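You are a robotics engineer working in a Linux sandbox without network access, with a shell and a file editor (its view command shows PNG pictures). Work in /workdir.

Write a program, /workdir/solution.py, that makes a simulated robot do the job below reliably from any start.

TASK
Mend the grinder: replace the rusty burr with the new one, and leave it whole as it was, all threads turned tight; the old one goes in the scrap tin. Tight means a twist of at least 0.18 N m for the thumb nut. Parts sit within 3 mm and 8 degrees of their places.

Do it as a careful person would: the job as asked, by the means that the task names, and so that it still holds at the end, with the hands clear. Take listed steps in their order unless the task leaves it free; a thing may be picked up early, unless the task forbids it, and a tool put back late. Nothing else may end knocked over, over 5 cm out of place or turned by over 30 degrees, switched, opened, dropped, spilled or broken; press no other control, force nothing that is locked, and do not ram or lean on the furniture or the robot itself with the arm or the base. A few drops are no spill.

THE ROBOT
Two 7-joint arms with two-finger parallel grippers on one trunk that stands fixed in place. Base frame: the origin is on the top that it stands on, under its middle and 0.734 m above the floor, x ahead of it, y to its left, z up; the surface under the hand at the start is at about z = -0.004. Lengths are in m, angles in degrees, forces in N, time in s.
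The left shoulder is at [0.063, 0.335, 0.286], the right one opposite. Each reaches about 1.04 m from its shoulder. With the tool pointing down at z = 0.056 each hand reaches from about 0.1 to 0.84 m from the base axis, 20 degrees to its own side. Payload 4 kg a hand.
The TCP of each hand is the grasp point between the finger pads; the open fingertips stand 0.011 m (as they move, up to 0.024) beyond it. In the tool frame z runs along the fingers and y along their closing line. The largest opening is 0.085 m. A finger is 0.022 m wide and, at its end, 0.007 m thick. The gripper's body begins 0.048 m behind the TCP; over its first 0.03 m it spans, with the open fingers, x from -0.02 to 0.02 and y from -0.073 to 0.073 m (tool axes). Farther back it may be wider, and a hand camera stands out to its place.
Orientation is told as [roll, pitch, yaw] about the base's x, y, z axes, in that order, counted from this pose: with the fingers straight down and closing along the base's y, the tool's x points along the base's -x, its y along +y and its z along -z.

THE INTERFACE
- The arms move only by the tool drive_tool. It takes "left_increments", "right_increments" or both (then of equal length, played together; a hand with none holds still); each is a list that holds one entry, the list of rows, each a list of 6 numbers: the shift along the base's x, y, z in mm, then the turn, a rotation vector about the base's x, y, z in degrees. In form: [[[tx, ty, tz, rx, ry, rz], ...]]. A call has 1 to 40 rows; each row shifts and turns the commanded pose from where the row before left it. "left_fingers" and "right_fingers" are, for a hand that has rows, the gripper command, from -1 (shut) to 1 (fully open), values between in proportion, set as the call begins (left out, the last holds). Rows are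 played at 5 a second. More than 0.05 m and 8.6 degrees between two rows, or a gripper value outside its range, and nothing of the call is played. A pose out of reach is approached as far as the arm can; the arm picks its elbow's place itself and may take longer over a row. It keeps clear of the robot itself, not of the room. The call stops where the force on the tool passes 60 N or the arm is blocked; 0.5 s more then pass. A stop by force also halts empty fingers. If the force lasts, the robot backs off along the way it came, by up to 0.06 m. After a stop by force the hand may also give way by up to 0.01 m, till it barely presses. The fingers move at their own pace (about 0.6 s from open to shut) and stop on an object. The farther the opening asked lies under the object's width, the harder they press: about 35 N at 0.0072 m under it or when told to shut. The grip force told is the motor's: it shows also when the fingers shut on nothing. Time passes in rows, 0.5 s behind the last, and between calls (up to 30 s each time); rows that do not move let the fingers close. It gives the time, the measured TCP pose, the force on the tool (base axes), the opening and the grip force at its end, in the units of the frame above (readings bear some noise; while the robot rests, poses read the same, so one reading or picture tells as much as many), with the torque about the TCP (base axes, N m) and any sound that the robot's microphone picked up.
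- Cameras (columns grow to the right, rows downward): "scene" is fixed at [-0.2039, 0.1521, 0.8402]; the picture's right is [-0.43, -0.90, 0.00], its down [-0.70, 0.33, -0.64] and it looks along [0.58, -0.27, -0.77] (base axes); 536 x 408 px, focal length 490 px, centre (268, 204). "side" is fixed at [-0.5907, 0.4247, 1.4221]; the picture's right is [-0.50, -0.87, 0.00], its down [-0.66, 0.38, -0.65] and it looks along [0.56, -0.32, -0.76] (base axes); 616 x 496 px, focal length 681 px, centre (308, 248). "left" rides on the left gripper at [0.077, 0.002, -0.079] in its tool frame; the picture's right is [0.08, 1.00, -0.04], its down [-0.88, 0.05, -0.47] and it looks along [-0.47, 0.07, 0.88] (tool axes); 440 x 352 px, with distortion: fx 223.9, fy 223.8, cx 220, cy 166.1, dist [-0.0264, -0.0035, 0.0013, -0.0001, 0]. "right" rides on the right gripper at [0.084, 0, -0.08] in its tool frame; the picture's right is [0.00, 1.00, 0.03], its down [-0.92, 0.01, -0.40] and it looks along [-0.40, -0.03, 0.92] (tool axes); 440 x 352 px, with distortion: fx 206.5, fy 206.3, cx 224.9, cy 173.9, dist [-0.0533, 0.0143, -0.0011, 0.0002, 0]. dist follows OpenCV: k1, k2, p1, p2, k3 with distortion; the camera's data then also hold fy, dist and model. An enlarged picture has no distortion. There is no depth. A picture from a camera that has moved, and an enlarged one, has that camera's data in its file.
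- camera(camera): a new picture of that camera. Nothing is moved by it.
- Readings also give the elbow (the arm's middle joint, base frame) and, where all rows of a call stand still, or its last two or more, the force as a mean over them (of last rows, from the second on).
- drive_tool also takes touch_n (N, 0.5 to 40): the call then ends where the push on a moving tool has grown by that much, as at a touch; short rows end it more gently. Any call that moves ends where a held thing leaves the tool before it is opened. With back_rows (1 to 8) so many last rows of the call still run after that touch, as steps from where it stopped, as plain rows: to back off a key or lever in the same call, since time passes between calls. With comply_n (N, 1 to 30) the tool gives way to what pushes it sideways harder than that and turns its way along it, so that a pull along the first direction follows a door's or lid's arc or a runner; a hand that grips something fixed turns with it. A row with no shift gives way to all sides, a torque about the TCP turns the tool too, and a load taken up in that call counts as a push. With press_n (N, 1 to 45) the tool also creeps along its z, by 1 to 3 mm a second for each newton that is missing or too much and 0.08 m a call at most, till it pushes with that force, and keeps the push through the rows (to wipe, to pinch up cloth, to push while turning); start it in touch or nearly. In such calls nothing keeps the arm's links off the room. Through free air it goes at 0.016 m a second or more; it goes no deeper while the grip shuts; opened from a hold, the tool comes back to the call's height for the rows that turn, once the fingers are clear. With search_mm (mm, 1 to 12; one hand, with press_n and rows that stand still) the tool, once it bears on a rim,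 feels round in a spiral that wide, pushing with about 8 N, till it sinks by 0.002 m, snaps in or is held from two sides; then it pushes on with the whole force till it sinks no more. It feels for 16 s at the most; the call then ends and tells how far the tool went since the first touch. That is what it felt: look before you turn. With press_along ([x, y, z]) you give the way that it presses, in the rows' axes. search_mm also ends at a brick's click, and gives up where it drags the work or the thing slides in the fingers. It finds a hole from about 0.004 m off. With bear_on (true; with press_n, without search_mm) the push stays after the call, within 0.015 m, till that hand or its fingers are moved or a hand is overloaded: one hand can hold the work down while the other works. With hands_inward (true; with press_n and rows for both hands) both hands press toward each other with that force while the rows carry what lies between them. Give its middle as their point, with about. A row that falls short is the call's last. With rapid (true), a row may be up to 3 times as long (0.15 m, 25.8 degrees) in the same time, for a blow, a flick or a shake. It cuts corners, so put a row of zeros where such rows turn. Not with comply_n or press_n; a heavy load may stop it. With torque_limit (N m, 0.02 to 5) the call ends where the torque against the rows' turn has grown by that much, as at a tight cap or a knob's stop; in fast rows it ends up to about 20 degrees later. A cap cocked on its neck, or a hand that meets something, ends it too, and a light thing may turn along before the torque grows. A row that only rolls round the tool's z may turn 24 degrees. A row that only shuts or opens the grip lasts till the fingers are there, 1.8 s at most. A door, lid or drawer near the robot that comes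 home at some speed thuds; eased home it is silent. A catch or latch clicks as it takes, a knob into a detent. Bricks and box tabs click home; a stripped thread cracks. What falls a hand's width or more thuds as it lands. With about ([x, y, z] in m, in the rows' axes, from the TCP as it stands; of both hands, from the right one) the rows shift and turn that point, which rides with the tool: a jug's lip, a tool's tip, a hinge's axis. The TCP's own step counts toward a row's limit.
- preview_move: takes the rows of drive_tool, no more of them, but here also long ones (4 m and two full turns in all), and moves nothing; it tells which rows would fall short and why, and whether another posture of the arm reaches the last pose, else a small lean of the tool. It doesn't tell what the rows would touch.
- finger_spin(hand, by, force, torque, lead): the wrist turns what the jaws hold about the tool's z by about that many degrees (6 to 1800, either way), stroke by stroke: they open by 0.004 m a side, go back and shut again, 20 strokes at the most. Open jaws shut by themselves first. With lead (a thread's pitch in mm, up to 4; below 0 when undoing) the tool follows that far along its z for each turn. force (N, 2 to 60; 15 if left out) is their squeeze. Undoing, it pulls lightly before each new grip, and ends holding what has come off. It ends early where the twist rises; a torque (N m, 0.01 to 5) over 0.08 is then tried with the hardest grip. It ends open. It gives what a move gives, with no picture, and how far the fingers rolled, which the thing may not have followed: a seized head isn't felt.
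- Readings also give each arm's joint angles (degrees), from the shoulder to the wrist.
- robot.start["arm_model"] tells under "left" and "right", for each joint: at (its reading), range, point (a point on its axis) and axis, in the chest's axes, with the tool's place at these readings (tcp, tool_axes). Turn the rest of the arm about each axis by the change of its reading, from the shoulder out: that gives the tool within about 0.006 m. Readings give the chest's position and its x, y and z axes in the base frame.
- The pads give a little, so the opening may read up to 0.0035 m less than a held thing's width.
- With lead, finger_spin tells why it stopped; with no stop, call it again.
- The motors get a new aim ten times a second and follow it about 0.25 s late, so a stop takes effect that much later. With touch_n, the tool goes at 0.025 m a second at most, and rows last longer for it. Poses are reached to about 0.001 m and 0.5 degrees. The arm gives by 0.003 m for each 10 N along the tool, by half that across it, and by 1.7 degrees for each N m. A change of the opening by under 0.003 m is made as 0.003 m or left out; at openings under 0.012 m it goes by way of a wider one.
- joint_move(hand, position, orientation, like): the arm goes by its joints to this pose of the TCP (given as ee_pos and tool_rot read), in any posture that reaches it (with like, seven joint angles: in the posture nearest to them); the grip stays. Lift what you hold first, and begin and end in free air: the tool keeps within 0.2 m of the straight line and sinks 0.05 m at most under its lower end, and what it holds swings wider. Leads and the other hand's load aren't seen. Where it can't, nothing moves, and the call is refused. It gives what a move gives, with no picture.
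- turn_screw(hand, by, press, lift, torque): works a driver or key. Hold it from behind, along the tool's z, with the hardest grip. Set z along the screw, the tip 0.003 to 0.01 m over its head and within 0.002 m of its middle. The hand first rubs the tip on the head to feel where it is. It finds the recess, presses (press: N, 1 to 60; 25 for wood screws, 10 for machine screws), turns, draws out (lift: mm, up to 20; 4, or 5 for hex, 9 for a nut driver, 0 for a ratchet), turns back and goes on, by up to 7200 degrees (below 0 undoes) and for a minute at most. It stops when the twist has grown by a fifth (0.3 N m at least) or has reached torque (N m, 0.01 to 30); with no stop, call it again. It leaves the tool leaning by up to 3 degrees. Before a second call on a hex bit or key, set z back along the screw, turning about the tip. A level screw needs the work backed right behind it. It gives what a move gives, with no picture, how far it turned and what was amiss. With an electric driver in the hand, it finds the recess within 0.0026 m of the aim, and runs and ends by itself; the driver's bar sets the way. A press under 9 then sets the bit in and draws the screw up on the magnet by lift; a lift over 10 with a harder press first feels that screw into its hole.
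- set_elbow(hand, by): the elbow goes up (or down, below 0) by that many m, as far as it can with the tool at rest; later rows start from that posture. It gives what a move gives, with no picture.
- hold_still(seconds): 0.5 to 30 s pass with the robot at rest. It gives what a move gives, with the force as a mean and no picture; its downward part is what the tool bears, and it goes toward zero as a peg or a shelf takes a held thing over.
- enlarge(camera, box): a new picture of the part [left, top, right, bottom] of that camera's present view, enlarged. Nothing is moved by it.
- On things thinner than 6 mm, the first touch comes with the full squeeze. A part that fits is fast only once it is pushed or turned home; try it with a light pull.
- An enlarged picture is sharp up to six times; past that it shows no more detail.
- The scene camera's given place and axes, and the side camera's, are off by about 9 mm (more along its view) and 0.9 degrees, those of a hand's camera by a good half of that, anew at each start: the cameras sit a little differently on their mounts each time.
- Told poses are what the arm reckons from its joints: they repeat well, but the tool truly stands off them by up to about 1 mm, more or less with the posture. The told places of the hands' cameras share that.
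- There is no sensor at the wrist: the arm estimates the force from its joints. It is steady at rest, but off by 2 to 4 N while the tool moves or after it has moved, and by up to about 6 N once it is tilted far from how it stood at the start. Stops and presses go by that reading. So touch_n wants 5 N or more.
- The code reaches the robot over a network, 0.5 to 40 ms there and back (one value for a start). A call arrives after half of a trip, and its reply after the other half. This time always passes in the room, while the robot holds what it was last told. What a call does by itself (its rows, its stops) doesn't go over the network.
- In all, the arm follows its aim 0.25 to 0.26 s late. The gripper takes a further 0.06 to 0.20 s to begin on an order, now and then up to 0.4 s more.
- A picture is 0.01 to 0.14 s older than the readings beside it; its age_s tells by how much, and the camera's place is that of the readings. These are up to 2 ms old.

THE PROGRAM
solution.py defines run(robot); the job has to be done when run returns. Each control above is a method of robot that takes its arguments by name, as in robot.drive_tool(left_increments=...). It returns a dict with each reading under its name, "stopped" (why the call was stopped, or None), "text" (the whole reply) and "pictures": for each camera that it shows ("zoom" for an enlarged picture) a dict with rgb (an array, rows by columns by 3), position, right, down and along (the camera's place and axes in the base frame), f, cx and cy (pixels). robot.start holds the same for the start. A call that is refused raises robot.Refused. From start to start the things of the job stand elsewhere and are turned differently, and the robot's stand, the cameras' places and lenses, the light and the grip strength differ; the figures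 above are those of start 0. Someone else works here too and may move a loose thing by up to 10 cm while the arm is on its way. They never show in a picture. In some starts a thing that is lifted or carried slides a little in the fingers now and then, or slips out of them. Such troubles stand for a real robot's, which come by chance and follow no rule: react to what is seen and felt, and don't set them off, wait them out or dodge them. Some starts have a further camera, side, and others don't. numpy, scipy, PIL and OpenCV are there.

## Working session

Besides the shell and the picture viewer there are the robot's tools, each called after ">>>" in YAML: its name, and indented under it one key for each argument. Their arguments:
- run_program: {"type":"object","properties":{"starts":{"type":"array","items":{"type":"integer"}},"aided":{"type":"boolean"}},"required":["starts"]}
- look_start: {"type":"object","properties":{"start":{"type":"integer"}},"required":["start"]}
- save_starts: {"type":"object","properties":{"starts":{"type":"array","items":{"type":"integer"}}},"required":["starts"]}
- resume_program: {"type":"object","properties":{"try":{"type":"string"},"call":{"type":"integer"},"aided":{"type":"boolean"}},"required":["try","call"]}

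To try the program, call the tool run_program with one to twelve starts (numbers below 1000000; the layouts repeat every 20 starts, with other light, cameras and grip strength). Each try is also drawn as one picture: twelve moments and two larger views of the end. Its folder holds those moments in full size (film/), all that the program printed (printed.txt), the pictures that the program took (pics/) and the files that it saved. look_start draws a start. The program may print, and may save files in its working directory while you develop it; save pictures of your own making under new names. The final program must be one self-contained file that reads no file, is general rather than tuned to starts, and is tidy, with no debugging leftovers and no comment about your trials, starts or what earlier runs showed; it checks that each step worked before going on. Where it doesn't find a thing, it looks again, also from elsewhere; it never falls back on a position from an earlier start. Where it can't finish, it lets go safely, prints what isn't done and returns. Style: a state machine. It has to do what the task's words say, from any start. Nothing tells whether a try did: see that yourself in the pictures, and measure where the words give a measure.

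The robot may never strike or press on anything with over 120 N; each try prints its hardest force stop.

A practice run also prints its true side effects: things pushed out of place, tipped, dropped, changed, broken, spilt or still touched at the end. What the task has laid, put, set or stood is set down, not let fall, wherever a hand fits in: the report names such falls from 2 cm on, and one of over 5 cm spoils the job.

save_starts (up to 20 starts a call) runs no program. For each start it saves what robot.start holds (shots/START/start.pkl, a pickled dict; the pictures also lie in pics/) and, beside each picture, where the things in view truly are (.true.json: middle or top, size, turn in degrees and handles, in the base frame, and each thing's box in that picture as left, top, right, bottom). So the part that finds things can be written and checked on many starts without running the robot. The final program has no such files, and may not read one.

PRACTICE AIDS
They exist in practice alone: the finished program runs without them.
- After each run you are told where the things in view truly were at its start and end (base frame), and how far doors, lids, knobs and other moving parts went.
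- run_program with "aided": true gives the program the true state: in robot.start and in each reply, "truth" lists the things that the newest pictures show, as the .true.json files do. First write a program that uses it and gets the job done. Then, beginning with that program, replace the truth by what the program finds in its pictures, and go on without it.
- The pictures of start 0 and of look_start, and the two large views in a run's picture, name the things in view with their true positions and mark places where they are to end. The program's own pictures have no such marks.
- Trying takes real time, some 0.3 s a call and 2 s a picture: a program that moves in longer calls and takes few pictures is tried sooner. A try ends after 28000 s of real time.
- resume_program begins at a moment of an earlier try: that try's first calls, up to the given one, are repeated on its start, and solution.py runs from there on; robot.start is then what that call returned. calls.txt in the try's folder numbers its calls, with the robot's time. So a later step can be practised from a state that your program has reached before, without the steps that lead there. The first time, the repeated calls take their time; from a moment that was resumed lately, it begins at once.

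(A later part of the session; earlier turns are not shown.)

```bash
cd /workdir && wc -l src/* && cat src/50_job.py
```

```text
   91 src/00_head.py
  111 src/10_shapes.py
  275 src/20_vision.py
  130 src/25_find.py
  308 src/30_arm.py
  136 src/40_parts.py
  491 src/50_job.py
  400 src/60_states.py
 1942 total
# ---------------------------------------------------------------- the bench

# Places to look over the table from, for the left hand: x, y, z, yaw and pitch.
LOOKOUTS = (((0.47, 0.22, 0.43, 180, 28), (0.42, 0.20, 0.42, 180, 0), (0.18, 0.06, 0.43, 145, 0)),
            ((0.36, 0.42, 0.42, 195, 15), (0.62, 0.06, 0.40, 165, 35), (0.30, 0.00, 0.42, 110, 10)))
HOVER = 0.055
TIN_FLOOR = 0.004
TIPPING_PITCH = -35  # held so, and each time by another of its spokes, the hopper can be tipped out
COLLAR = 0.0075  # the height of the ring round the shaft on the grinder's case


class Bench:
    """What is where, and how the hands get there and see it.  One arm works while the other is idle."""

    def __init__(self, robot):
        self.robot = robot
        self.arm, self.idle = Arm(robot, "left"), Arm(robot, "right")
        self.parts = self.nut, self.crank, self.hopper, self.old, self.new = grinder_parts()
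        self.new.place, self.new.palettes, self.new.stray = "table", [palette(np.array(STEEL))], np.inf
        self.views, self.backdrop = [], 0.0
        self.base, self.case = Body(BASE, pose()), Body(CASE, pose())
        self.known, self.tin, self.table = [Limb(STAND, pose())], None, -0.005
        self.grasp = self.stroke = None
        self.tippings = 6  # how often the hopper may still be tipped out
        self.tried, self.misses = [], []  # the spots looked at and the grips tried since the last one that held

    # what is where

    @property
    def held(self):
        return next((part for part in self.parts if part.place == "hand"), None)

    @property
    def missing(self):
        return next((part for part in self.parts if part.place == "lost"), None)

    @property
    def held_frame(self):
        return self.arm.tool @ inverse(self.grasp.tool)

    def holding(self):
        """Whether the fingers are on the held part: not shut on nothing, nor on the shaft."""
        over_shaft = norm((carry(self.arm.tool, Z * PAD) - self.base.at)[:2]) < 0.018
        return self.held is not None and self.arm.opening > (self.grasp.width - 0.0035 if over_shaft else 0.002)

    def load(self):
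        """Points of the held part, in the tool frame."""
        return self.held.moved(inverse(self.grasp.tool)).corners()[::3] if self.held else ()

    def grinder(self):
        return [self.base, self.case, *(part for part in self.parts if part.place == "grinder")]

    def seat(self, part):
        return upright(self.base.at + Z * part.seat * part.scale, part.seat_yaw)

    def over_seat(self, part):
        return (self.held_frame if part is self.held else part.frame)[2, 3] - self.seat(part)[2, 3]

    def clearing(self, part):
        """How far a part rises from its seat till it is off the shaft."""
        return (SHAFT_TOP - part.seat) * part.scale

    def hover(self, part):
        return max(HOVER, self.clearing(part) - 0.02) if part.place == "grinder" else HOVER

    def floor(self, at):
        """The place that lies under a point, and its height."""
        if self.case.holds(np.r_[at[:2], self.case.top - 0.01]):
            return "case", self.case.top + COLLAR * (norm((at - self.base.at)[:2]) < 0.032)
        if self.tin.distance(np.r_[at[:2], self.tin.at[2]]) < 1e-6:
            return "tin", self.table + TIN_FLOOR
        return "table", self.table

    def obstacles(self, *without):
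        without = [*without, *(part for part in self.parts if part.place in ("hand", "lost"))]
        return [body for body in self.known if body not in without] + self.idle.bodies()

    def hiding(self, body):
        """What may stand between a hand's camera and a body."""
        others = [other for other in self.grinder() if other is not body and other in self.known]
        return others + [self.held.moved(self.held_frame)] if self.held not in (None, body) else others

    def stand_grinder(self, hopper):
        """Place the whole grinder by its hopper."""
        for body in (self.base, self.case, *self.parts):
            body.scale = hopper.scale
        self.base.frame = upright(hopper.at - Z * self.hopper.seat * hopper.scale, self.crank.seat_yaw)
        self.case.frame = self.base.frame
        for part in self.grinder()[2:]:
            part.frame = self.seat(part)

    # getting about

    def park(self):
        """Take the working arm up and out to its own side, and unwind it."""
        arm = self.arm
        arm.follow(straight(arm.aim, shifted(arm.aim, Z * (arm.home - arm.aim)[2, 3]), 0.015))
        try:
            arm.stow()
        except self.robot.Refused:
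            arm.follow(arm.way_to(arm.home, self.obstacles(), self.load()))
            arm.stow()

    def travel(self, goal):
        """Go to a pose.  With a load, the arm takes the long way round to unwind only if it has to."""
        if self.arm.wound or self.arm.bent_back and not self.held:
            self.park()
        self.arm.travel(goal, self.obstacles(), self.load())

    def reach(self, goal):
        """Travel to a pose if there is a way; tell whether there is."""
        with contextlib.suppress(NoWay):
            self.travel(goal)
            return True
        return False

    def use(self, arm):
        """Put the working arm away if it is the other one's turn."""
        if arm is not self.arm:
            self.travel(self.arm.home)
            self.arm, self.idle = self.idle, self.arm

    def use_better(self, merit, enough):
        """Change arms if the working one's merit is not enough and the other's is greater."""
        if merit(self.arm) < enough:
            self.use(max((self.arm, self.idle), key=merit))

    def stand_off(self, goal, back):
        """Go near a pose: so far short of it that the camera sees past the load what lies under it."""
        level = upright((0, 0, 0), heading(goal))
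        tools = [shifted(goal, carry(level, [back * part, aside, 0]))
                 for part in (1, 0.5, 0) for aside in (-0.03, 0.03)]
        merits = self.arm.merit(tools, 0, self.arm.opening, self.obstacles(*self.grinder()))
        self.travel(tools[np.minimum(merits, 0.3).argmax()])

    def best_view(self, arm, body, yaws=span(150, 15), pitch=0.0, height=0.09, screens=()):
        """The best tool pose to see a body from, past the screens, and its merit.  Where room is short,
        it is a little aside."""
        top, asides = np.r_[body.middle[:2], body.top + height], grid([0, -0.04], [0, -0.06, 0.06], [0])
        tools = [tool_pose(top, arm.easy_yaw(top) + yaw, pitch) @ pose(aside) for aside in asides for yaw in yaws]
        merits = arm.merit(tools, 0, 0.085, self.obstacles())
        merits[len(yaws):] = np.minimum(merits, 0.22 + 0.01 * merits)[len(yaws):]
        rays = np.linspace(body.middle, [carry(tool, arm.lens.eye) for tool in tools], 60)[4:]
        merits /= 1 + np.any([screen.holds(rays).any(0) for screen in screens], 0)
        return tools[merits.argmax()], merits.max()

    def visit(self, body):
        """Bring a camera close over a body; tell whether one gets there."""
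        for pitch, height, least in ((20, 0.04, 0.6), (0, 0.05, 0.6), (20, 0.10, 0.6),
                                     (0, 0.05, 0.1), (20, 0.10, 0.1), (0, 0.15, 0.1)):
            for arm in (self.arm, self.idle):
                tool, merit = self.best_view(arm, body, pitch=pitch, height=height, screens=self.obstacles())
                if merit > least:
                    self.use(arm)
                    arm.jaws(0.085)
                    if self.reach(tool):
                        return True
        return False

    def access(self, arm, part, place, tools, opening, gap=GAP):
        """The merit of each tool pose for taking a part from a place or for putting it there."""
        rise = max(self.clearing(part) + 0.015, HOVER) if place == "grinder" else HOVER
        near = {"grinder": self.grinder(), "case": [self.case]}.get(place, [])
        return arm.merit(tools, rise, opening, self.obstacles(part, *near), gap)

    def takes(self, arm, part, grasps, gap=GAP):
        """The merit of each grasp for taking a part.  It has none if something else would lie between the
        fingers as well, and little if it is like one that has just failed."""
        tools, openings = part.frame @ [grasp.tool for grasp in grasps], np.array([grasp.opening for grasp in grasps])
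        merits = np.zeros(len(grasps))
        for opening in set(openings):
            merits[openings == opening] = self.access(arm, part, part.place, tools[openings == opening], opening, gap)
        for body in self.obstacles(part):
            if part.place != "grinder" and body.distance(part.middle) < part.radius + 0.03:
                between = grid([0], span(0.5, 0.025), (0.008, 0.016, 0.024))
                points = np.array([carry(tool, between * [1, opening, 1]) for tool, opening in zip(tools, openings)])
                merits[body.holds(points).any(1)] = 0
        for miss in self.misses:
            unlike = norm(np.cross(tools[:, :3, 1], miss[:3, 1])) + norm((tools - miss)[:, :3, 3]) / 0.03
            merits *= np.clip(unlike, 0.05, 1)
        return merits

    def best_grasp(self, arm, part, goal):
        """The grasp that best serves for taking the part and for putting it down, and its merit."""
        if part is self.hopper and self.missing and not part.fallen:
            grasps = [part.grasp(30 + 120 * self.tippings + yaw, TIPPING_PITCH) for yaw in span(30, 10)]
            merits = self.takes(arm, part, grasps) * (1 - abs(span(0.3, 0.1)))
            if merits.max() > 0.15:
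                return grasps[merits.argmax()], merits.max()
        if part.fallen:
            worths, grasps = zip((0, part.grasp(0)), *part.turn_overs(self.floor(part.middle)[1]))
        else:
            grasps = [part.grasp(yaw) for yaw in part.yaws]
        tools, opening = np.array([grasp.tool for grasp in grasps]), grasps[0].opening
        take = self.takes(arm, part, grasps)
        if part.fallen:
            merits = np.sqrt(np.clip(take / 0.6, 0, 1)) * worths
        elif goal == "table":
            merits = take
        else:
            put = self.access(arm, part, goal, (self.tin.frame if goal == "tin" else self.seat(part)) @ tools, opening)
            merits = np.minimum(take, np.maximum(put if part.period else put.max(), 0.01)) + 0.01 * take
        if merits.max() < 0.005 and part.place != "grinder":
            return self.best_pinch(arm, part)
        return grasps[merits.argmax()], merits.max()

    def best_pinch(self, arm, part):
        """The best rough grasp of a part that lies too near something, and its small merit.  The fingers
        feel their way down, so that a close fit is worth a try."""
        worths, grasps = zip((0, part.grasp(0)), *part.pinches(self.floor(part.middle)[1]))
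        merits = 0.008 * np.clip(self.takes(arm, part, grasps, -0.012), 0, 0.6) * worths
        return grasps[merits.argmax()], merits.max()

    def best_put(self, at, place):
        """The best pose for the held part to be set down in at a point, and its merit."""
        arm, grasp = self.arm, self.grasp
        frames = np.array([upright(at, yaw) @ grasp.rest for yaw in range(0, 360, 15)])
        merits = np.min([self.access(arm, self.held, place, frames @ tool, grasp.opening)
                         for tool in (grasp.tool, grasp.tool @ grasp.retreat)], 0)
        if place == "table":
            gaps = arm.room(frames @ grasp.tool, grasp.opening, self.obstacles(), self.load())
            merits = np.minimum(merits, (gaps - 0.01) / 0.04)
        if tilt_of(grasp.rest) > 30:
            next_grasps = [[tool_pose(at + Z * 0.04, bearing(way * frame[:3, 2]), pitch) for frame in frames]
                           for way, pitch in ((-1, -30), (1, 50))]
            regrasp = np.max([self.access(arm, self.held, place, tools, grasp.opening) for tools in next_grasps], 0)
            merits = np.minimum(merits, np.maximum(regrasp, 0.1 * merits))
        return frames[merits.argmax()], merits.max()

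    def clear_spots(self, shared, beyond=0.0):
        """Points on clear table, the best first: among the other things or, ahead of the robot, that far
        beyond them, and if shared, in reach of both arms."""
        bodies, arms = self.obstacles(), (self.arm, self.idle)[:1 + shared]
        feet = np.vstack([body.corners()[body.corners()[:, 2] < 0.02] for body in bodies if body in self.known])
        table = cv2.convexHull(feet[:, :2].astype(np.float32))
        spots = self.base.at + grid(span(0.45, 0.02), span(0.45, 0.02), [0])
        inside = np.array([cv2.pointPolygonTest(table, spot[:2].tolist(), True) for spot in spots])
        inside += beyond * (spots[:, 0] > 0.2)
        gap = np.min([body.distance(spots + Z * up) for body in bodies for up in (0.01, 0.16)], 0)
        stretch = np.max([abs(norm((spots - arm.shoulder)[:, :2]) - 0.48) for arm in arms], 0)
        cost = (norm(spots - self.base.at) + 4 * np.maximum(stretch, 0.1) - 6 * np.minimum(gap, 0.11)
                - 2 * np.minimum(inside, 0.08) + 9 * (inside < 0.03))
        return spots[np.argsort(cost)[:180:3]]

    def reach_free_spot(self, shared):
        """Carry the held part over clear table; give the pose that it can be set down in there."""
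        found = []
        for beyond, least in ((0, 0.25), (0.12, 0)):
            for spot in self.clear_spots(shared, beyond):
                found.append(self.best_put(spot, "table"))
                if found[-1][1] > 0.7 and self.reach(shifted(found[-1][0] @ self.grasp.tool, Z * 0.045)):
                    return found[-1][0]
            for frame, merit in sorted(found, key=lambda entry: -entry[1])[:15]:
                if merit > least and self.reach(shifted(frame @ self.grasp.tool, Z * 0.045)):
                    return frame
        raise Trouble(f"there is no room to put the {self.held.name} down")

    def best_sweep(self):
        """The clear spot over which the held part can be tipped farthest, and the tool's poses for that."""
        part, grasp, bodies, load, found = self.held, self.grasp, self.obstacles(), self.load(), []
        pitch = np.degrees(np.arcsin(grasp.tool[2, 0]))
        leans = [part.resting(turn(grasp.tool[:3, 1], tilt)) for tilt in np.linspace(0, 78 - pitch, 18)]
        for spot, yaw in itertools.product(self.clear_spots(shared=True)[::2], range(0, 360, 15)):
            tools = upright(spot + Z * 0.027, yaw) @ leans @ grasp.tool
            merits = np.minimum.accumulate(self.arm.merit(tools, 0, grasp.width, bodies, load=load))
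            found.append((np.sum(merits[merits > 0.15] + 2), spot, tools[:max(1, np.sum(merits > 0.15))]))
        return max(found, key=lambda entry: entry[0])[1:]

    def best_stroke(self):
        """The least and the greatest yaw between which the hand can turn the nut freely."""
        for half, least, length in ((100, 0.25, 120), (140, 0.25, 60), (140, 0, 30), (140, -0.25, 30)):
            yaws = self.arm.easy_yaw(self.base.at) + span(half, 10)
            grasps = [self.nut.grasp(yaw) for yaw in yaws]
            tools = [upright(self.seat(self.nut)[:3, 3]) @ grasp.tool for grasp in grasps]
            merits = self.access(self.arm, self.nut, "grinder", tools, grasps[0].opening)
            runs = [[yaw for yaw, _ in run]
                    for clear, run in itertools.groupby(zip(yaws, merits), lambda entry: entry[1] > least) if clear]
            longest = max(runs, key=len, default=[0])
            if longest[-1] - longest[0] > length - 1:
                return longest[0], longest[-1]
        raise Trouble("there is no room to turn the nut")

    # seeing

    def tour(self, lookouts):
        """Take each hand in turn to the lookouts; pause at each."""
        for arm in (self.arm, self.idle):
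            self.use(arm)
            for *at, yaw, pitch in lookouts:
                if self.reach(tool_pose(arm.mirror * at, arm.mirror[1] * yaw, pitch)):
                    yield arm

    def prowl(self, body):
        """Look round where a body last was, and then over the whole table; pause after each look."""
        for yaws, height in (((0, -30, 30, -60, 60), 0.24), ((-90, -60, -120), 0.30), ((90, 60, 120), 0.30)):
            tool, merit = self.best_view(self.arm, body, yaws, 5, self.table + height - body.top)
            if merit > 0 and self.reach(tool):
                yield self.arm.look_round()
        if not self.held:
            for arm in self.tour(LOOKOUTS[0] + LOOKOUTS[1]):
                yield arm.look_round()

    def candidates(self, views, body, foot, scales=(1,)):
        """Where in the views the body may stand with its foot at that height, the likeliest first."""
        found, distinct = [], []
        for view in views:
            edges = np.clip(np.hypot(*view.slopes) / (8 * view.grain) - 1, 0, 3) * view.free_of(self.obstacles())
            for spot in hot_spots(view, edges / 2, foot + 0.65 * (body.top - body.bottom), 0.7 * body.radius, 6):
                for scale in scales:
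                    trial = Body(body.shape, upright([*spot[:2], foot]), body.scale * scale)
                    found.append((view.slide(trial, 0.6 * body.radius), trial))
        for score, trial in sorted(found, key=lambda entry: -entry[0]):
            if score > 0.2 and all(norm(trial.at - other.at) > 0.03 for other in distinct):
                distinct.append(trial)
        return distinct[:4]

    def likeness(self, view, part):
        """For each pixel, how likely it is from its colour to belong to a part."""
        own = np.mean(part.palettes, 0)
        return (own / (own + self.backdrop + palette(view.colours) + 1e-4))[tints(view.colours)]

    def recognise(self, part, at, closely):
        """How a part best lies near a point: gives it, the share of its edges that are seen, and its contrast.
        Of lies that match alike, the expected one wins, and else the one that accounts for more edges."""
        half = 0.007 + 0.4 * part.radius if closely else 0.8 * part.radius
        at, others, found = np.r_[at[:2], self.floor(at)[1]], self.hiding(part), []
        view = self.arm.look(Body([Bar((0, 0, 0), (0, 0, part.radius / MM))], pose(at)), part.radius + half)
        likeness, free = self.likeness(view, part), view.free_of(self.obstacles(self.tin, self.case, self.base))
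        guesses = [(part.lying(at, lie), 0.08 * (lie in part.lies)) for lie in part.lies + part.leans * closely]
        for bodies, odds in guesses + [([part.moved(part.frame)], 0.14)] * (part.place != "lost"):
            body = view.best_of(bodies, half, others)
            share = view.fit(body, np.diag([0.002, 0.002, MM]), np.diag([1.5, 1.5, 4]), others)
            odds += 0.25 * np.log(len(body.edges(view.eye)[0]) + 1)
            found.append((share + contrast(likeness, view.covered([body]), free) + odds, body, share))
        _, body, share = max(found, key=lambda entry: entry[0])
        if closely:
            body, share = view.tip_about(body, others)
        return body, share, contrast(likeness, view.covered([body]), free) * (not self.case.holds(body.middle))

    def correct_lie(self, part):
        """See whether a doubtful part clearly lies otherwise than it seemed to; tell whether it does."""
        if part.doubtful and part.place != "grinder":
            seen, share, _ = self.recognise(part, part.middle, closely=False)
            if share > LIKELY and seen.frame[:3, 2] @ part.frame[:3, 2] < 0.85:
                part.settle(seen.frame)
                return True
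        return False

    def find_on_shaft(self, part):
        seen = part.moved(shifted(self.seat(part), Z * self.clearing(part)))
        if norm((part.at - seen.at)[:2]) > 0.09 or not self.untried(seen) or not self.visit(seen):
            return False
        seen.frame, others = shifted(self.seat(part), Z * 0.011), self.hiding(part)
        view = self.arm.look(seen, 0.025)
        trials = [seen.moved(seen.frame @ upright((0, 0, 0), yaw)) for yaw in span(part.period / 2, 4)]
        seen = view.best_of(trials, 0.013, others, [Z])
        share = view.fit(seen, np.diag([0.3 * MM, 0.3 * MM, 0.002]), np.diag([2, 2, 3]), others)
        if share > LIKELY + 0.1 and norm((seen.at - self.base.at)[:2]) < 0.004:
            part.place, part.frame = "grinder", upright(seen.at, yaw_of(seen.frame))
        return part.place == "grinder"

    def likely_spots(self, views, part):
        """Places on the table, in the tin and on the grinder's case that have a part's colours."""
        spots, up, radius = [], 0.4 * part.radius, min(0.7 * part.radius, 0.025)
        for view in views:
            likeness = self.likeness(view, part) * view.free_of(self.obstacles(self.tin, self.case, self.base))
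            spots += hot_spots(view, likeness * view.free_of([self.case, self.base]), self.table + up, radius, 3)
            spots += [spot for spot in hot_spots(view, likeness, self.case.top + up, radius, 3)
                      if self.floor(spot)[0] == "case"][:2]
        return [spot for n, spot in enumerate(spots) if all(norm(spot - other) > 0.02 for other in spots[:n])]

    def untried(self, body):
        """Whether a body's spot has not been tried since the last grip; from now on it has."""
        self.tried.append(body.middle)
        return all(norm(body.middle - spot) > 0.015 for spot in self.tried[:-1])

    def find_loose(self, part):
        """Look for a part round where it was, whether it stands, lies or leans on something."""
        for views in self.prowl(part):
            self.sight_tin(views)
            found = [self.recognise(part, spot, closely=False)
                     for spot in self.likely_spots(views, part) if norm((spot - part.at)[:2]) < part.stray]
            for guess, _, colour in sorted(found, key=lambda entry: -sum(entry[1:])):
                if colour > DISTINCT and self.untried(guess):
                    visited = self.visit(guess)
                    body, share, colour = self.recognise(part, guess.middle, closely=True)
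                    if share > LIKELY and colour > DISTINCT and share + colour > SURE:
                        part.place = self.floor(body.middle)[0]
                        part.settle(body.frame)
                        return True
                    if not visited:
                        self.tried.pop()
        self.tried.clear()
        part.stray += 0.08
        return False

    def sight(self, body, half=0.006, loose=0.5 * MM, lean=0.0, yaws=(0,)):
        """Measure a body that should be near its pose; give the pose found, or None."""
        view, others = self.arm.look(body, half + 0.008), self.hiding(body)
        trials = [body.moved(turned(body.frame, Z * yaw, body.at)) for yaw in yaws]
        seen = view.best_of(trials, half, others, (X, Y, Z) if loose > MM else (X, Y))
        if body is self.hopper and not body.fallen:
            spokes = [Body(SPOKES, turned(seen.frame, Z * yaw, seen.at), body.scale) for yaw in span(60, 3)]
            seen.frame = upright(seen.at, yaw_of(view.best_of(spokes, MM, others).frame))
        share = view.fit(seen, np.diag([0.002, 0.002, loose]), np.diag([lean, lean, 3 * (len(yaws) > 1)]), others)
        if share <= LIKELY:
            return None
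        if body in self.parts:
            body.learn_colours(view, seen.frame)
        return seen.frame

    def sight_part(self, part, half=0.006):
        """Measure a part that should be near its pose; tell whether it is."""
        on_shaft = part.place == "grinder"
        frame = self.sight(part, half, loose=0.002 if on_shaft and part is self.nut else 0.5 * MM,
                           lean=3 * (part.fallen or on_shaft and part is self.crank),
                           yaws=span(12 * (part.fallen or part.period > 0), 3))
        if frame is not None:
            part.settle(frame)
        return frame is not None

    def sight_grinder(self):
        """Measure where the shaft stands, by the hopper or else by the bare base."""
        marker = self.hopper if self.hopper.place == "grinder" else self.base
        for half in (0.006, 0.03, 0.1):
            frame = self.sight(marker, half)
            if frame is not None:
                break
        else:
            raise Trouble("the grinder is not to be seen")
        by = (frame[:3, 3] - marker.at) * [1, 1, 0]
        for body in self.grinder():
            body.frame = shifted(body.frame, by)
        if norm(by) > 0.008:
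            raise Trouble("the grinder has moved")

    def sight_tin(self, views):
        """Measure where the tin stands; tell whether it is seen."""
        tin = find_tin(views, self.table)
        if tin:
            self.known[self.known.index(self.tin)] = self.tin = tin
        return tin is not None

    def in_tin(self, part):
        """Whether the tin's red floor is seen all round a part."""
        view = self.arm.look(part, 0.02)
        ring = np.r_[part.middle[:2], part.bottom] + [0.027 * turn(Z, yaw)[:, 0] for yaw in range(0, 360, 10)]
        covered, shown = view.sample(view.covered([part, *view.fingers]), ring)
        clear = shown & (covered == 0)
        return view.sample(coloured(view, self.tin.colour), ring)[0][clear].sum() > 0.6 * clear.sum()

    def sight_in_hand(self):
        """Measure how the held part sits in the fingers: much as before, unless it has clearly slid.
        Tell whether it is seen."""
        part, tool = self.held, self.arm.tool
        (ahead, across, along), pads = tool[:3, :3].T, carry(tool, Z * PAD)
        view, others, found = self.arm.look(part.moved(self.held_frame), 0.014), self.hiding(part), []
        for lean, half, doubt in ((0, 1.5 * MM, 0), (18, 0.008, 0.1)):
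            trials = [part.moved(turned(self.held_frame, across * angle, pads)) for angle in span(lean, 3)]
            seen = view.best_of(trials, half, others, (0.4 * ahead, Z))
            turns = [0.15 * ahead, 50 * part.radius * across, 3 * (part.period > 0) * seen.frame[:3, 2]]
            share = view.fit(seen, 0.5 * MM * np.array([ahead, 0.5 * across, along]), turns, others)
            found.append((share - doubt, seen))
        share, seen = max(found, key=lambda entry: entry[0])
        if share > LIKELY:
            self.grasp.tool = inverse(seen.frame) @ tool
            part.learn_colours(view, seen.frame)
        return share > LIKELY

    def landmarks(self):
        """Copies of the measured bodies that the working hand can see well."""
        marker = self.hopper if self.hopper.place == "grinder" else self.base
        loose = sorted((part for part in self.parts if part.place == "table"), key=lambda part: -part.top)
        return (body.moved(body.frame) for body in (marker, *loose) if self.best_view(self.arm, body)[1] > 0.2)

    def calibrate(self, body, sized=True):
        """Look at a body from several sides, to correct the working hand's camera."""
        arm, views, left = self.arm, [], np.array([90, 75, 105, 60, 120, 45])
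        arm.jaws(0.085)
        for yaws, pitch, height in (((0, -15, 15, -45, 45), 0, 0.17), (-left, 0, 0.10),
                                    ((0, -15, 15, -45, 45, -90, 90), 28, 0.12), (left, 0, 0.10), (left, 0, 0.15)):
            for yaw in yaws:
                tool, merit = self.best_view(arm, body, [yaw], pitch, height)
                if merit > 0.15 and self.reach(tool):
                    views.append(arm.look(body, 0.03))
                    break
        mark = Z * 0.7 * body.moved(pose()).top / body.scale
        arm.calibrated = len(views) > 2 and calibrate(views, body, mark, sized) < MM
        if not arm.calibrated:
            arm.fix[:] = 0
        return arm.calibrated
```

```bash
cd /workdir && cat src/60_states.py
```

```text
# ---------------------------------------------------------------- the state machine

TIGHT = 0.18  # N m


class Job(Bench):
    """Each state is a method that returns the next one.  steps lists the parts and where they have to go."""

    def __init__(self, robot):
        super().__init__(robot)
        self.steps = [(self.nut, "table"), (self.crank, "table"), (self.hopper, "table"), (self.old, "tin"),
                      (self.new, "grinder"), (self.hopper, "grinder"), (self.crank, "grinder"), (self.nut, "grinder")]
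        self.setbacks = self.effort = 0

    def run(self):
        state = self.start
        while state:
            try:
                state = state()
            except (Trouble, ValueError, self.robot.Refused) as trouble:
                print("Setback:", trouble)
                self.setbacks += 1
                state = self.recover
            self.effort += 1
            if state and (self.setbacks > 10 or self.effort > 90):
                state = self.give_up

    @property
    def part(self):
        return self.steps[0][0]

    @property
    def goal(self):
        return self.steps[0][1]

    def start(self):
        for _ in range(2):
            self.arm, self.idle = self.idle, self.arm
            self.arm.jaws(0.085)
            self.park()
        return self.survey

    def survey(self):
        """Look over the table, and find the leaflet and the tin."""
        for arm in self.tour(LOOKOUTS[self.setbacks % 2]):
            self.views += arm.look_round()
            arm.white[:] = white_of([view for view in self.views if view.white is arm.white])
        self.backdrop = np.mean([palette(view.colours) for view in self.views], 0)
        leaflet, self.tin = find_leaflet(self.views, self.table), find_tin(self.views, self.table)
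        self.known[1:] = [body for body in (leaflet, self.tin) if body]
        if not self.tin:
            raise Trouble("the scrap tin is not to be seen")
        return self.measure

    def measure(self):
        """Measure the grinder closely, and with it the table's height and the hand's camera; find the new burr."""
        for hopper in self.candidates(self.views, self.hopper, self.table + self.hopper.seat, (0.95, 1, 1.05)):
            self.stand_grinder(hopper)
            self.use_better(lambda arm: self.best_grasp(arm, self.hopper, "table")[1], 0.9)
            if self.calibrate(hopper, sized=False):
                break
        else:
            raise Trouble("the grinder is not to be seen")
        self.stand_grinder(hopper)
        self.table = self.base.at[2]
        self.sight_tin(self.views)
        cranks = [self.crank.moved(upright(self.crank.at, yaw)) for yaw in span(180, 2)]
        self.crank.frame = self.arm.look(self.nut, 0.085).best_of(cranks, MM, [self.nut, self.hopper]).frame
        self.known += self.grinder()
        for part in (self.crank, self.hopper):
            if not self.sight_part(part, 0.002):
                raise Trouble(f"the {part.name} is not to be seen")
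            part.seat_yaw = yaw_of(part.frame)
        self.stand_grinder(hopper)
        burrs = self.candidates(self.views, self.new, self.table)
        self.new.frame, self.new.place = (burrs[0].frame, "table") if burrs else (self.tin.frame, "lost")
        if burrs:
            sharpest = max(self.views, key=lambda view: view.match(self.new, np.zeros((1, 3)), MM)[0])
            self.new.learn_colours(sharpest, self.new.frame)
        self.known.append(self.new)
        return self.approach

    def approach(self):
        """Bring the better placed hand over the next part, and see just where that is."""
        part = self.part
        if part.place == "lost":
            return self.search
        self.use_better(lambda arm: self.best_grasp(arm, part, self.goal)[1], 0.3)
        if not self.arm.calibrated and not any(map(self.calibrate, self.landmarks())):
            part.place = part.place if part.place == "grinder" else "lost"
            raise Trouble(f"the {self.arm.side} hand's camera could not be checked")
        self.grasp, merit = self.best_grasp(self.arm, part, self.goal)
        if merit <= 0:
            return self.postpone
        if part is self.nut and part.place == "grinder":
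            self.stroke = self.best_stroke()
            self.grasp = part.grasp(self.stroke[0] - yaw_of(part.frame))
        self.arm.jaws(self.grasp.opening)
        self.travel(shifted(part.frame @ self.grasp.tool, Z * self.hover(part)))
        if part.place == "grinder":
            self.sight_grinder()
            self.sight_part(part)
        elif not self.sight_part(part, 0.018):
            return self.search
        return self.next_step if self.correct_lie(part) else self.grip

    def search(self):
        """Look for a part that is not where it was."""
        part = self.part
        part.place, part.doubtful = "lost", True
        if self.find_on_shaft(part):
            return self.approach
        return self.next_step if self.find_loose(part) else self.postpone

    def postpone(self):
        """A part cannot be seen or reached: move others first, as it may lie in or under one of them."""
        part = self.part
        if part.place == "grinder":
            raise Trouble(f"the {part.name} is out of reach")
        part.place = "lost"
        covers = [cover for cover in (self.crank, self.hopper) if cover.place == "grinder"]
        if self.goal != "grinder" and self.steps[1][0].place == "grinder":
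            self.steps[:2] = self.steps[1], self.steps[0]
        elif self.tippings and covers and norm((part.at - self.base.at)[:2]) < 0.08:
            self.steps[:0] = [(other, "table") for other in (*covers, part)] + [(c, "grinder") for c in covers[::-1]]
        elif self.tippings and self.hopper.place == "table":
            self.steps.insert(0, (self.hopper, "table"))
        else:
            self.setbacks += 1
            raise Trouble(f"the {part.name} cannot be seen or reached")
        return self.approach

    def grip(self):
        arm, part = self.arm, self.part
        if part.place == "grinder" and part is not self.nut:
            raised = self.over_seat(part) * (self.over_seat(part) > 0.005)
            part.frame = upright(self.seat(part)[:3, 3] + Z * raised, yaw_of(part.frame))
        goal = part.frame @ self.grasp.tool
        self.misses.append(goal)
        arm.move(shifted(goal, Z * (arm.tool - goal)[2, 3]))
        if arm.feel(goal, 0.03, 9):
            if (arm.tool - goal)[2, 3] > 0.004:
                raise Trouble(f"the fingers met something on their way to the {part.name}")
            arm.rise(MM)
        self.close()
        self.tried, self.misses = [], []
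        self.grasp.tool = inverse(part.frame) @ arm.tool
        if part is self.nut and part.place == "grinder":
            return self.unscrew
        part.place = "hand"
        return self.lift

    def close(self):
        self.arm.jaws(0)
        width = self.grasp.width
        if self.arm.opening < 0.002 or abs(self.arm.opening - width) > 0.003 + 0.45 * width * self.grasp.rough:
            raise Trouble(f"the fingers missed the {self.part.name}")

    def unscrew(self):
        """Turn the nut off stroke by stroke, till it follows a light pull."""
        arm, (low, high) = self.arm, self.stroke
        turns = max(0, self.over_seat(self.nut) / THREAD_PITCH)
        start = shifted(arm.aim, -Z * THREAD_PITCH * turns)
        while turns < 16:
            arm.roll(high - low, THREAD_PITCH * (high - low) / 360)
            turns += (high - low) / 360
            arm.jaws(self.grasp.opening)
            arm.roll(low - high)
            goal = shifted(start, Z * THREAD_PITCH * min(turns, 6))
            arm.move(goal)
            self.close()
            if turns > 6.3:
                arm.feel(shifted(goal, Z * 0.005), MM)
                if (arm.tool - goal)[2, 3] > 0.0025:
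                    self.nut.place = "hand"
                    return self.lift
        raise Trouble("the thumb nut does not come off")

    def lift(self):
        """Raise the part straight up, clear of the shaft if it is on it."""
        part = self.part.moved(self.held_frame)
        on_shaft = norm((part.at - self.base.at)[:2]) < 0.03
        height = self.base.top + 0.015 if on_shaft else self.floor(part.middle)[1] + 0.04
        self.arm.rise(max(height - part.bottom, 0), touch_n=10)
        if not self.holding():
            raise Trouble(f"the {self.part.name} left the fingers")
        stands = not self.part.fallen and not self.grasp.rough
        sits_well = stands and self.sight_in_hand() and self.setbacks % 3 < 2
        if stands and self.part is self.hopper and self.missing and self.tippings:
            return self.tip_out
        return self.mount if self.goal == "grinder" and sits_well else self.set_down

    def tip_out(self):
        """Tip the hopper over, low above clear table, so that a missing part that lies in it slides out."""
        self.tippings -= 1
        spot, sweep = self.best_sweep()
        self.travel(sweep[0])
        self.missing.frame, self.missing.place = upright(spot), "table"
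        self.arm.go(sweep)
        self.arm.go(sweep[::-1])
        return self.set_down

    def set_down(self):
        """Stand the part in the tin, or else on the table."""
        arm, part, place = self.arm, self.part, "table"
        if self.goal == "tin":
            frame, merit = self.best_put(self.tin.at, "tin")
            if merit > 0:
                self.stand_off(shifted(frame @ self.grasp.tool, Z * 0.08), 0.07)
                looks = itertools.chain([[arm.look(self.tin, 0.06)]], self.prowl(self.tin))
                if not any(map(self.sight_tin, looks)):
                    raise Trouble("the scrap tin is not to be seen")
                frame, merit = self.best_put(self.tin.at + Z * TIN_FLOOR, "tin")
                place = "tin" if merit > 0 else "table"
        if place == "tin":
            self.travel(shifted(frame @ self.grasp.tool, Z * 0.045))
        else:
            frame = self.reach_free_spot(shared=self.goal != "table")
        self.sight_in_hand()
        goal = frame @ self.grasp.tool
        touched = arm.feel(shifted(goal, Z * 0.012), 0.03, 9) or arm.feel(shifted(goal, -Z * 0.015))
        if not self.holding():
            raise Trouble(f"the {part.name} left the fingers")
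        if not touched or (arm.tool - goal)[2, 3] > 0.012 + 0.02 * self.grasp.rough + 0.004 * self.setbacks:
            if place == "table":  # keep off this spot from now on
                self.known.append(part.moved(shifted(frame, Z * 0.04)))
            raise Trouble(f"the {part.name} did not come down on the {place}")
        self.let_go(place)
        return self.check

    def let_go(self, place):
        arm, part, frame = self.arm, self.part, self.held_frame
        if tilt_of(frame) < 30:
            frame = upright(frame[:3, 3], yaw_of(frame))
        part.place, part.frame = place, frame
        if place != "grinder":
            part.frame = shifted(frame, Z * (self.floor(part.middle)[1] - part.bottom))
        if abs(arm.aim[2, 1]) > 0.3:  # the lower finger needs room to open
            arm.rise(0.006)
        arm.jaws(self.grasp.opening)
        clear = arm.aim @ self.grasp.retreat
        arm.go(straight(arm.aim, clear, 0.015) + straight(clear, shifted(clear, Z * self.hover(part)), 0.015))

    def mount(self):
        """Lower the part over the shaft, down to its seat."""
        arm, part = self.arm, self.part
        if part is self.nut:
            self.stroke = self.best_stroke()
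            part.seat_yaw = self.stroke[1] - heading(self.grasp.tool)
        elif not part.period:
            part.seat_yaw = yaw_of(self.best_put(self.seat(part)[:3, 3], "grinder")[0])

        def over(height):
            return shifted(self.seat(part), Z * height) @ self.grasp.tool

        if self.access(arm, part, "grinder", [over(0)], self.grasp.opening)[0] <= 0:
            return self.set_down
        clear = self.clearing(part)
        self.stand_off(over(clear + 0.025), 0.04)
        self.sight_grinder()
        arm.move(over(clear + 0.025))
        arm.move(over(clear + 0.012))
        if not self.sight_in_hand():
            return self.set_down
        arm.move(over(clear + 0.004), 0.005)
        goal = over(-0.005)
        for attempt in range(6):
            arm.feel(goal, 0.003)
            if not self.holding():
                raise Trouble(f"the {part.name} left the fingers")
            if self.over_seat(part) < {self.nut: 0.009, self.crank: 0.005}.get(part, 0.0035):
                break
            if attempt % 2:
                arm.drive(REST, press_n=8, search_mm=3, press_along=[0, 0, -1])
                goal = shifted(goal, (arm.tool - goal)[:3, 3] * [0.8, 0.8, 0])
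            else:
                arm.move(shifted(goal, Z * ((arm.tool - goal)[2, 3] + 0.003)))
        else:
            raise Trouble(f"the {part.name} does not go down the shaft")
        if part is self.nut:
            return self.start_thread
        self.let_go("grinder")
        return self.check

    def start_thread(self):
        """Give the nut its first stroke, about its own axis, before letting go of it."""
        arm, nut, (low, high) = self.arm, self.nut, self.stroke
        nut.frame, pressed = upright(self.held_frame[:3, 3]), shifted(arm.aim, -Z * MM)
        stopped = arm.follow([turned(pressed, -Z * angle, nut.at) for angle in np.arange(0, high - low, 8)])
        nut.place = "grinder"
        if stopped:
            raise Trouble(stopped)
        arm.jaws(self.grasp.opening)
        arm.move(nut.frame @ nut.grasp(low).tool)
        return self.screw_on

    def screw_on(self):
        """Turn the nut down with a light grip, stroke by stroke, till it is seen to go no lower."""
        arm, nut, (low, high) = self.arm, self.nut, self.stroke
        feed, heights = THREAD_PITCH * (high - low) / 360, []
        recent = int(1.2 * THREAD_PITCH / feed) + 1
        while len(heights) * feed < 0.012:
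            arm.roll((high - heading(arm.aim) + 30) % 360 - 30)
            if not self.sight_part(nut, 0.002):
                raise Trouble("the thumb nut is not on the shaft")
            heights.append(self.over_seat(nut))
            arm.move(upright(nut.at) @ nut.grasp(high).tool)
            if len(heights) > recent and heights[-1] < 0.002 and heights[-1 - recent] - heights[-1] < recent * feed / 2:
                return self.tighten
            if len(heights) * feed > 0.005 and min(heights) > max(heights[0] - 0.0015, 0.002):
                break
            arm.jaws(self.grasp.width - 0.004)
            arm.roll(low - high, -feed)
            arm.jaws(self.grasp.opening)
        raise Trouble("the thumb nut does not run down its thread")

    def tighten(self):
        """Twist the nut with the hardest grip.  The twist that it took is what goes when the fingers open."""
        arm, (low, high), twists = self.arm, self.stroke, [0.0]
        for _ in range(int(min(high - low, 120) / 8)):
            self.close()
            arm.roll(-8)
            loaded = arm.twist
            arm.jaws(self.grasp.opening)
            twists.append(loaded - arm.twist)
            if sorted(twists)[-2] > 1.4 * TIGHT:
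                break
        if sorted(twists)[-2] < 1.1 * TIGHT:
            return self.screw_on
        print(f"The thumb nut took a twist of {sorted(twists)[-2]:.2f} N m.")
        arm.rise(HOVER)
        return self.check

    def check(self):
        """See that the part is where it was put."""
        part = self.part
        if not self.sight_part(part, 0.006 if part.place == "grinder" else 0.012):
            return self.search
        if part.place == "grinder":
            askew = part.period and abs(wrap(yaw_of(part.frame) - part.seat_yaw)) > 5
            if askew or self.over_seat(part) > 0.006:
                raise Trouble(f"the {part.name} does not sit in its place")
        self.correct_lie(part)
        return self.next_step

    def next_step(self):
        part = self.part
        if part.place == "tin" and not self.in_tin(part):
            part.place = "table"
        if part.place == self.goal and (part.place == "tin" or not part.fallen):
            self.steps.pop(0)
            self.setbacks = self.effort = 0
        elif self.setbacks % 3 == 2:
            self.setbacks += 1
        return self.approach if self.steps else self.finish

    def recover(self):
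        """After a setback: draw the hand clear, and take the step up again from where things are."""
        self.arm.drive(REST)
        if not self.steps:
            return None
        if self.new not in self.known:
            return self.start
        self.part.doubtful = True
        if self.holding():
            return self.lift
        if self.held:
            self.part.frame = self.held_frame
        if self.held or self.setbacks % 3 == 0 and self.part.palettes:
            self.part.place = "lost"
        self.withdraw()
        return self.approach

    def withdraw(self):
        """Open the fingers, once they no longer pull on the shaft, and raise the hand."""
        arm = self.arm
        if 0.002 < arm.opening < 0.012:
            arm.feel(shifted(arm.aim, -Z * 0.12), 0.004, 7)
        arm.jaws(max(arm.opening, self.grasp.opening) if self.grasp else 0.085)
        arm.follow(straight(arm.aim, shifted(arm.aim, Z * np.clip(0.27 - arm.tool[2, 3], 0, 0.12)), 0.02))

    def finish(self):
        print("The grinder is mended.")
        self.travel(self.arm.home)

    def give_up(self):
        """Put down what is held, where it meets a support, and tell what is left."""
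        print("Not done:", "; ".join(f"{part.name} to the {goal}" for part, goal in self.steps))
        with contextlib.suppress(Trouble, ValueError, self.robot.Refused):
            if self.holding():
                self.lift()
                self.reach_free_spot(shared=False)
        with contextlib.suppress(self.robot.Refused):
            if self.holding():
                self.arm.feel(shifted(self.arm.aim, Z * (self.table - self.arm.aim[2, 3])), 0.005)
            self.withdraw()


def run(robot):
    Job(robot).run()
```

```bash
cd /workdir && cat dev/inhand.py; cat dev/main.py | head -120; ls runs | tail -30; cat src/00_head.py
```

```text
import glob,re,sys,numpy as np
np.set_printoptions(precision=1,suppress=True,linewidth=200)
R=[]
for d in sorted(glob.glob('/workdir/runs/0*_start*')):
    if int(d.split('/')[-1][:3])<int(sys.argv[1]): continue
    try: L=open(d+'/log.txt').read().split('\n')
    except: continue
    last=None
    for l in L:
        if 'STATE' in l: st=l.split()[3]
        m=re.search(r'^ *(\d+) .*fit sight_in_hand ([a-z ]+) ([\d.]+) \[(.*?)\] yaw \S+ tilt (\S+) ERR \[(.*?)\] yaw \S+ tilt\(true\) (\d+)',l)
        if m:
            e=(int(m[1]),m[2],float(m[3]),np.array(m[4].split(),float),float(m[5]),np.array(m[6].split(),float),int(m[7]))
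            if last and last[0]==e[0] and last[4]<25: R.append((d[14:].replace('start',''),st,last,e))
            last=e
for name in sorted({r[2][1] for r in R}):
    S=[r for r in R if r[2][1]==name]; g=np.array([r[3][2]-r[2][2] for r in S]); s1=np.array([r[2][2] for r in S])
    print(name,len(S),'share1 pct',np.percentile(s1,[1,5,25,50,90])*100,'gain pct',np.percentile(g,[50,90,95,99])*100,'ERR1 z',np.percentile([r[2][5][2] for r in S],[5,50,95]),'ERR2 z',np.percentile([r[3][5][2] for r in S],[5,50,95]))
    for r in S:
        if r[3][2]-r[2][2]>.085 or r[2][6]>4 and abs(r[2][4]-r[2][6])>3: print('   ',r[0],r[2][0],r[1][:5],'%.2f>%.2f'%(r[2][2],r[3][2]),r[2][5],r[3][5],'tilt %.0f>%.0f true %d'%(r[2][4],r[3][4],r[2][6]))
"""Mend the coffee grinder: swap its rusty burr for the new one.

A state machine (class Job) takes the thumb nut, the crank and the hopper off, lays the
rusty burr in the scrap tin, and builds the grinder up again with the new burr.  Every part
is measured in the hand camera's pictures, by fitting its edges, just before it is gripped,
while it is held, and after it is let go.  Lengths are in m and angles in degrees, unless
said otherwise; a pose is a 4 x 4 matrix.
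"""
import contextlib
import itertools
from functools import cached_property

import cv2
import numpy as np
from scipy.ndimage import gaussian_filter
from scipy.optimize import least_squares
from scipy.spatial.transform import Rotation

MM = 0.001
X, Y, Z = np.eye(3)


# ---------------------------------------------------------------- poses

def pose(at=(0, 0, 0), axes=np.eye(3)):
    result = np.eye(4)
    result[:3, :3], result[:3, 3] = axes, at
    return result


def turn(axis, angle):
    return Rotation.from_rotvec(np.asarray(axis, float) * angle, degrees=True).as_matrix()


def turn_between(a, b):
    """The rotation vector that takes pose a's axes to pose b's."""
    return Rotation.from_matrix(b[:3, :3] @ a[:3, :3].T).as_rotvec(degrees=True)


def upright(at, yaw=0.0):
    return pose(at, turn(Z, yaw))


def shifted(frame, by):
    return pose(frame[:3, 3] + by, frame[:3, :3])


def turned(frame, by, about):
    """The pose after the rotation vector by has acted about a point."""
    axes = turn(by, 1)
    return pose(about + axes @ (frame[:3, 3] - about), axes @ frame[:3, :3])


def inverse(frame):
    return pose(-frame[:3, :3].T @ frame[:3, 3], frame[:3, :3].T)


def carry(frame, points):
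    return np.asarray(points) @ frame[:3, :3].T + frame[:3, 3]


def norm(vectors):
    return np.sqrt(np.einsum("...i,...i", vectors, vectors))


def unit(vectors):
    return vectors / np.maximum(norm(vectors), 1e-12)[..., None]


def bearing(vector):
    return np.degrees(np.arctan2(vector[1], vector[0]))


def yaw_of(frame):
    return bearing(frame[:3, 0])


def tilt_of(frame):
    return np.degrees(np.arccos(np.clip(frame[2, 2], -1, 1)))


def wrap(angle, period=360.0):
    return (angle + period / 2) % period - period / 2


def grid(*axes):
    return np.stack(np.meshgrid(*axes, indexing="ij"), -1).reshape(-1, len(axes))


def span(half, step):
    return np.arange(-round(half / step), round(half / step) + 1) * step


# ---------------------------------------------------------------- shapes (given in mm)

class Lathe:
    """A solid of revolution, from its closed (radius, height) outline.  rings number the corners
    that show as edges, sides the stretches whose silhouettes do."""

    def __init__(self, outline, rings, sides, x=0.0):
        self.outline = np.array(outline, float) * MM
        self.rings, self.sides, self.centre = rings, sides, X * x * MM

    @cached_property
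    def mask(self):
        cells = np.round(self.outline / (0.1 * MM)).astype(np.int32) + 8
        mask = cv2.fillPoly(np.zeros(cells.max(0)[::-1] + 8, np.uint8), [cells], 1)
        mask[:, :8] = mask[:, 8:9]
        return cv2.erode(mask, np.ones((7, 7), np.uint8)) > 0

    def holds(self, points):
        points = points - self.centre
        cells = (np.stack([points[..., 2], norm(points[..., :2])], -1) / (0.1 * MM)).astype(int) + 8
        cells = np.clip(cells, 0, np.array(self.mask.shape) - 1)
        return self.mask[cells[..., 0], cells[..., 1]]

    def distance(self, points):
        """From the cylinder round it."""
        points = points - self.centre
        (_, low), (radius, high) = self.outline.min(0), self.outline.max(0)
041_start2066
041_start2071
041_start2073
041_start2075
041_start2077
041_start2079
042_start2060
042_start2061
042_start2071
042_start2073
042_start2075
042_start2077
043_start2060
043_start2061
043_start2071
043_start2073
043_start2075
043_start2077
044_start2082
044_start2083
044_start2085
044_start2086
044_start2088
044_start2089
044_start2091
044_start2093
044_start2094
044_start2096
044_start2097
044_start2098
"""Mend the coffee grinder: swap its rusty burr for the new one.

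A state machine (class Job) takes the thumb nut, the crank and the hopper off, lays the
rusty burr in the scrap tin, and builds the grinder up again with the new burr.  Every part
is measured in the hand camera's pictures, by fitting its edges, just before it is gripped,
while it is held, and after it is let go.  Lengths are in m and angles in degrees, unless
said otherwise; a pose is a 4 x 4 matrix.
"""
import contextlib
import itertools
from functools import cached_property

import cv2
import numpy as np
from scipy.ndimage import gaussian_filter
from scipy.optimize import least_squares
from scipy.spatial.transform import Rotation

MM = 0.001
X, Y, Z = np.eye(3)


# ---------------------------------------------------------------- poses

def pose(at=(0, 0, 0), axes=np.eye(3)):
    result = np.eye(4)
    result[:3, :3], result[:3, 3] = axes, at
    return result


def turn(axis, angle):
    return Rotation.from_rotvec(np.asarray(axis, float) * angle, degrees=True).as_matrix()


def turn_between(a, b):
    """The rotation vector that takes pose a's axes to pose b's."""
    return Rotation.from_matrix(b[:3, :3] @ a[:3, :3].T).as_rotvec(degrees=True)


def upright(at, yaw=0.0):
    return pose(at, turn(Z, yaw))


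def shifted(frame, by):
    return pose(frame[:3, 3] + by, frame[:3, :3])


def turned(frame, by, about):
    """The pose after the rotation vector by has acted about a point."""
    axes = turn(by, 1)
    return pose(about + axes @ (frame[:3, 3] - about), axes @ frame[:3, :3])


def inverse(frame):
    return pose(-frame[:3, :3].T @ frame[:3, 3], frame[:3, :3].T)


def carry(frame, points):
    return np.asarray(points) @ frame[:3, :3].T + frame[:3, 3]


def norm(vectors):
    return np.sqrt(np.einsum("...i,...i", vectors, vectors))


def unit(vectors):
    return vectors / np.maximum(norm(vectors), 1e-12)[..., None]


def bearing(vector):
    return np.degrees(np.arctan2(vector[1], vector[0]))


def yaw_of(frame):
    return bearing(frame[:3, 0])


def tilt_of(frame):
    return np.degrees(np.arccos(np.clip(frame[2, 2], -1, 1)))


def wrap(angle, period=360.0):
    return (angle + period / 2) % period - period / 2


def grid(*axes):
    return np.stack(np.meshgrid(*axes, indexing="ij"), -1).reshape(-1, len(axes))


def span(half, step):
    return np.arange(-round(half / step), round(half / step) + 1) * step
```

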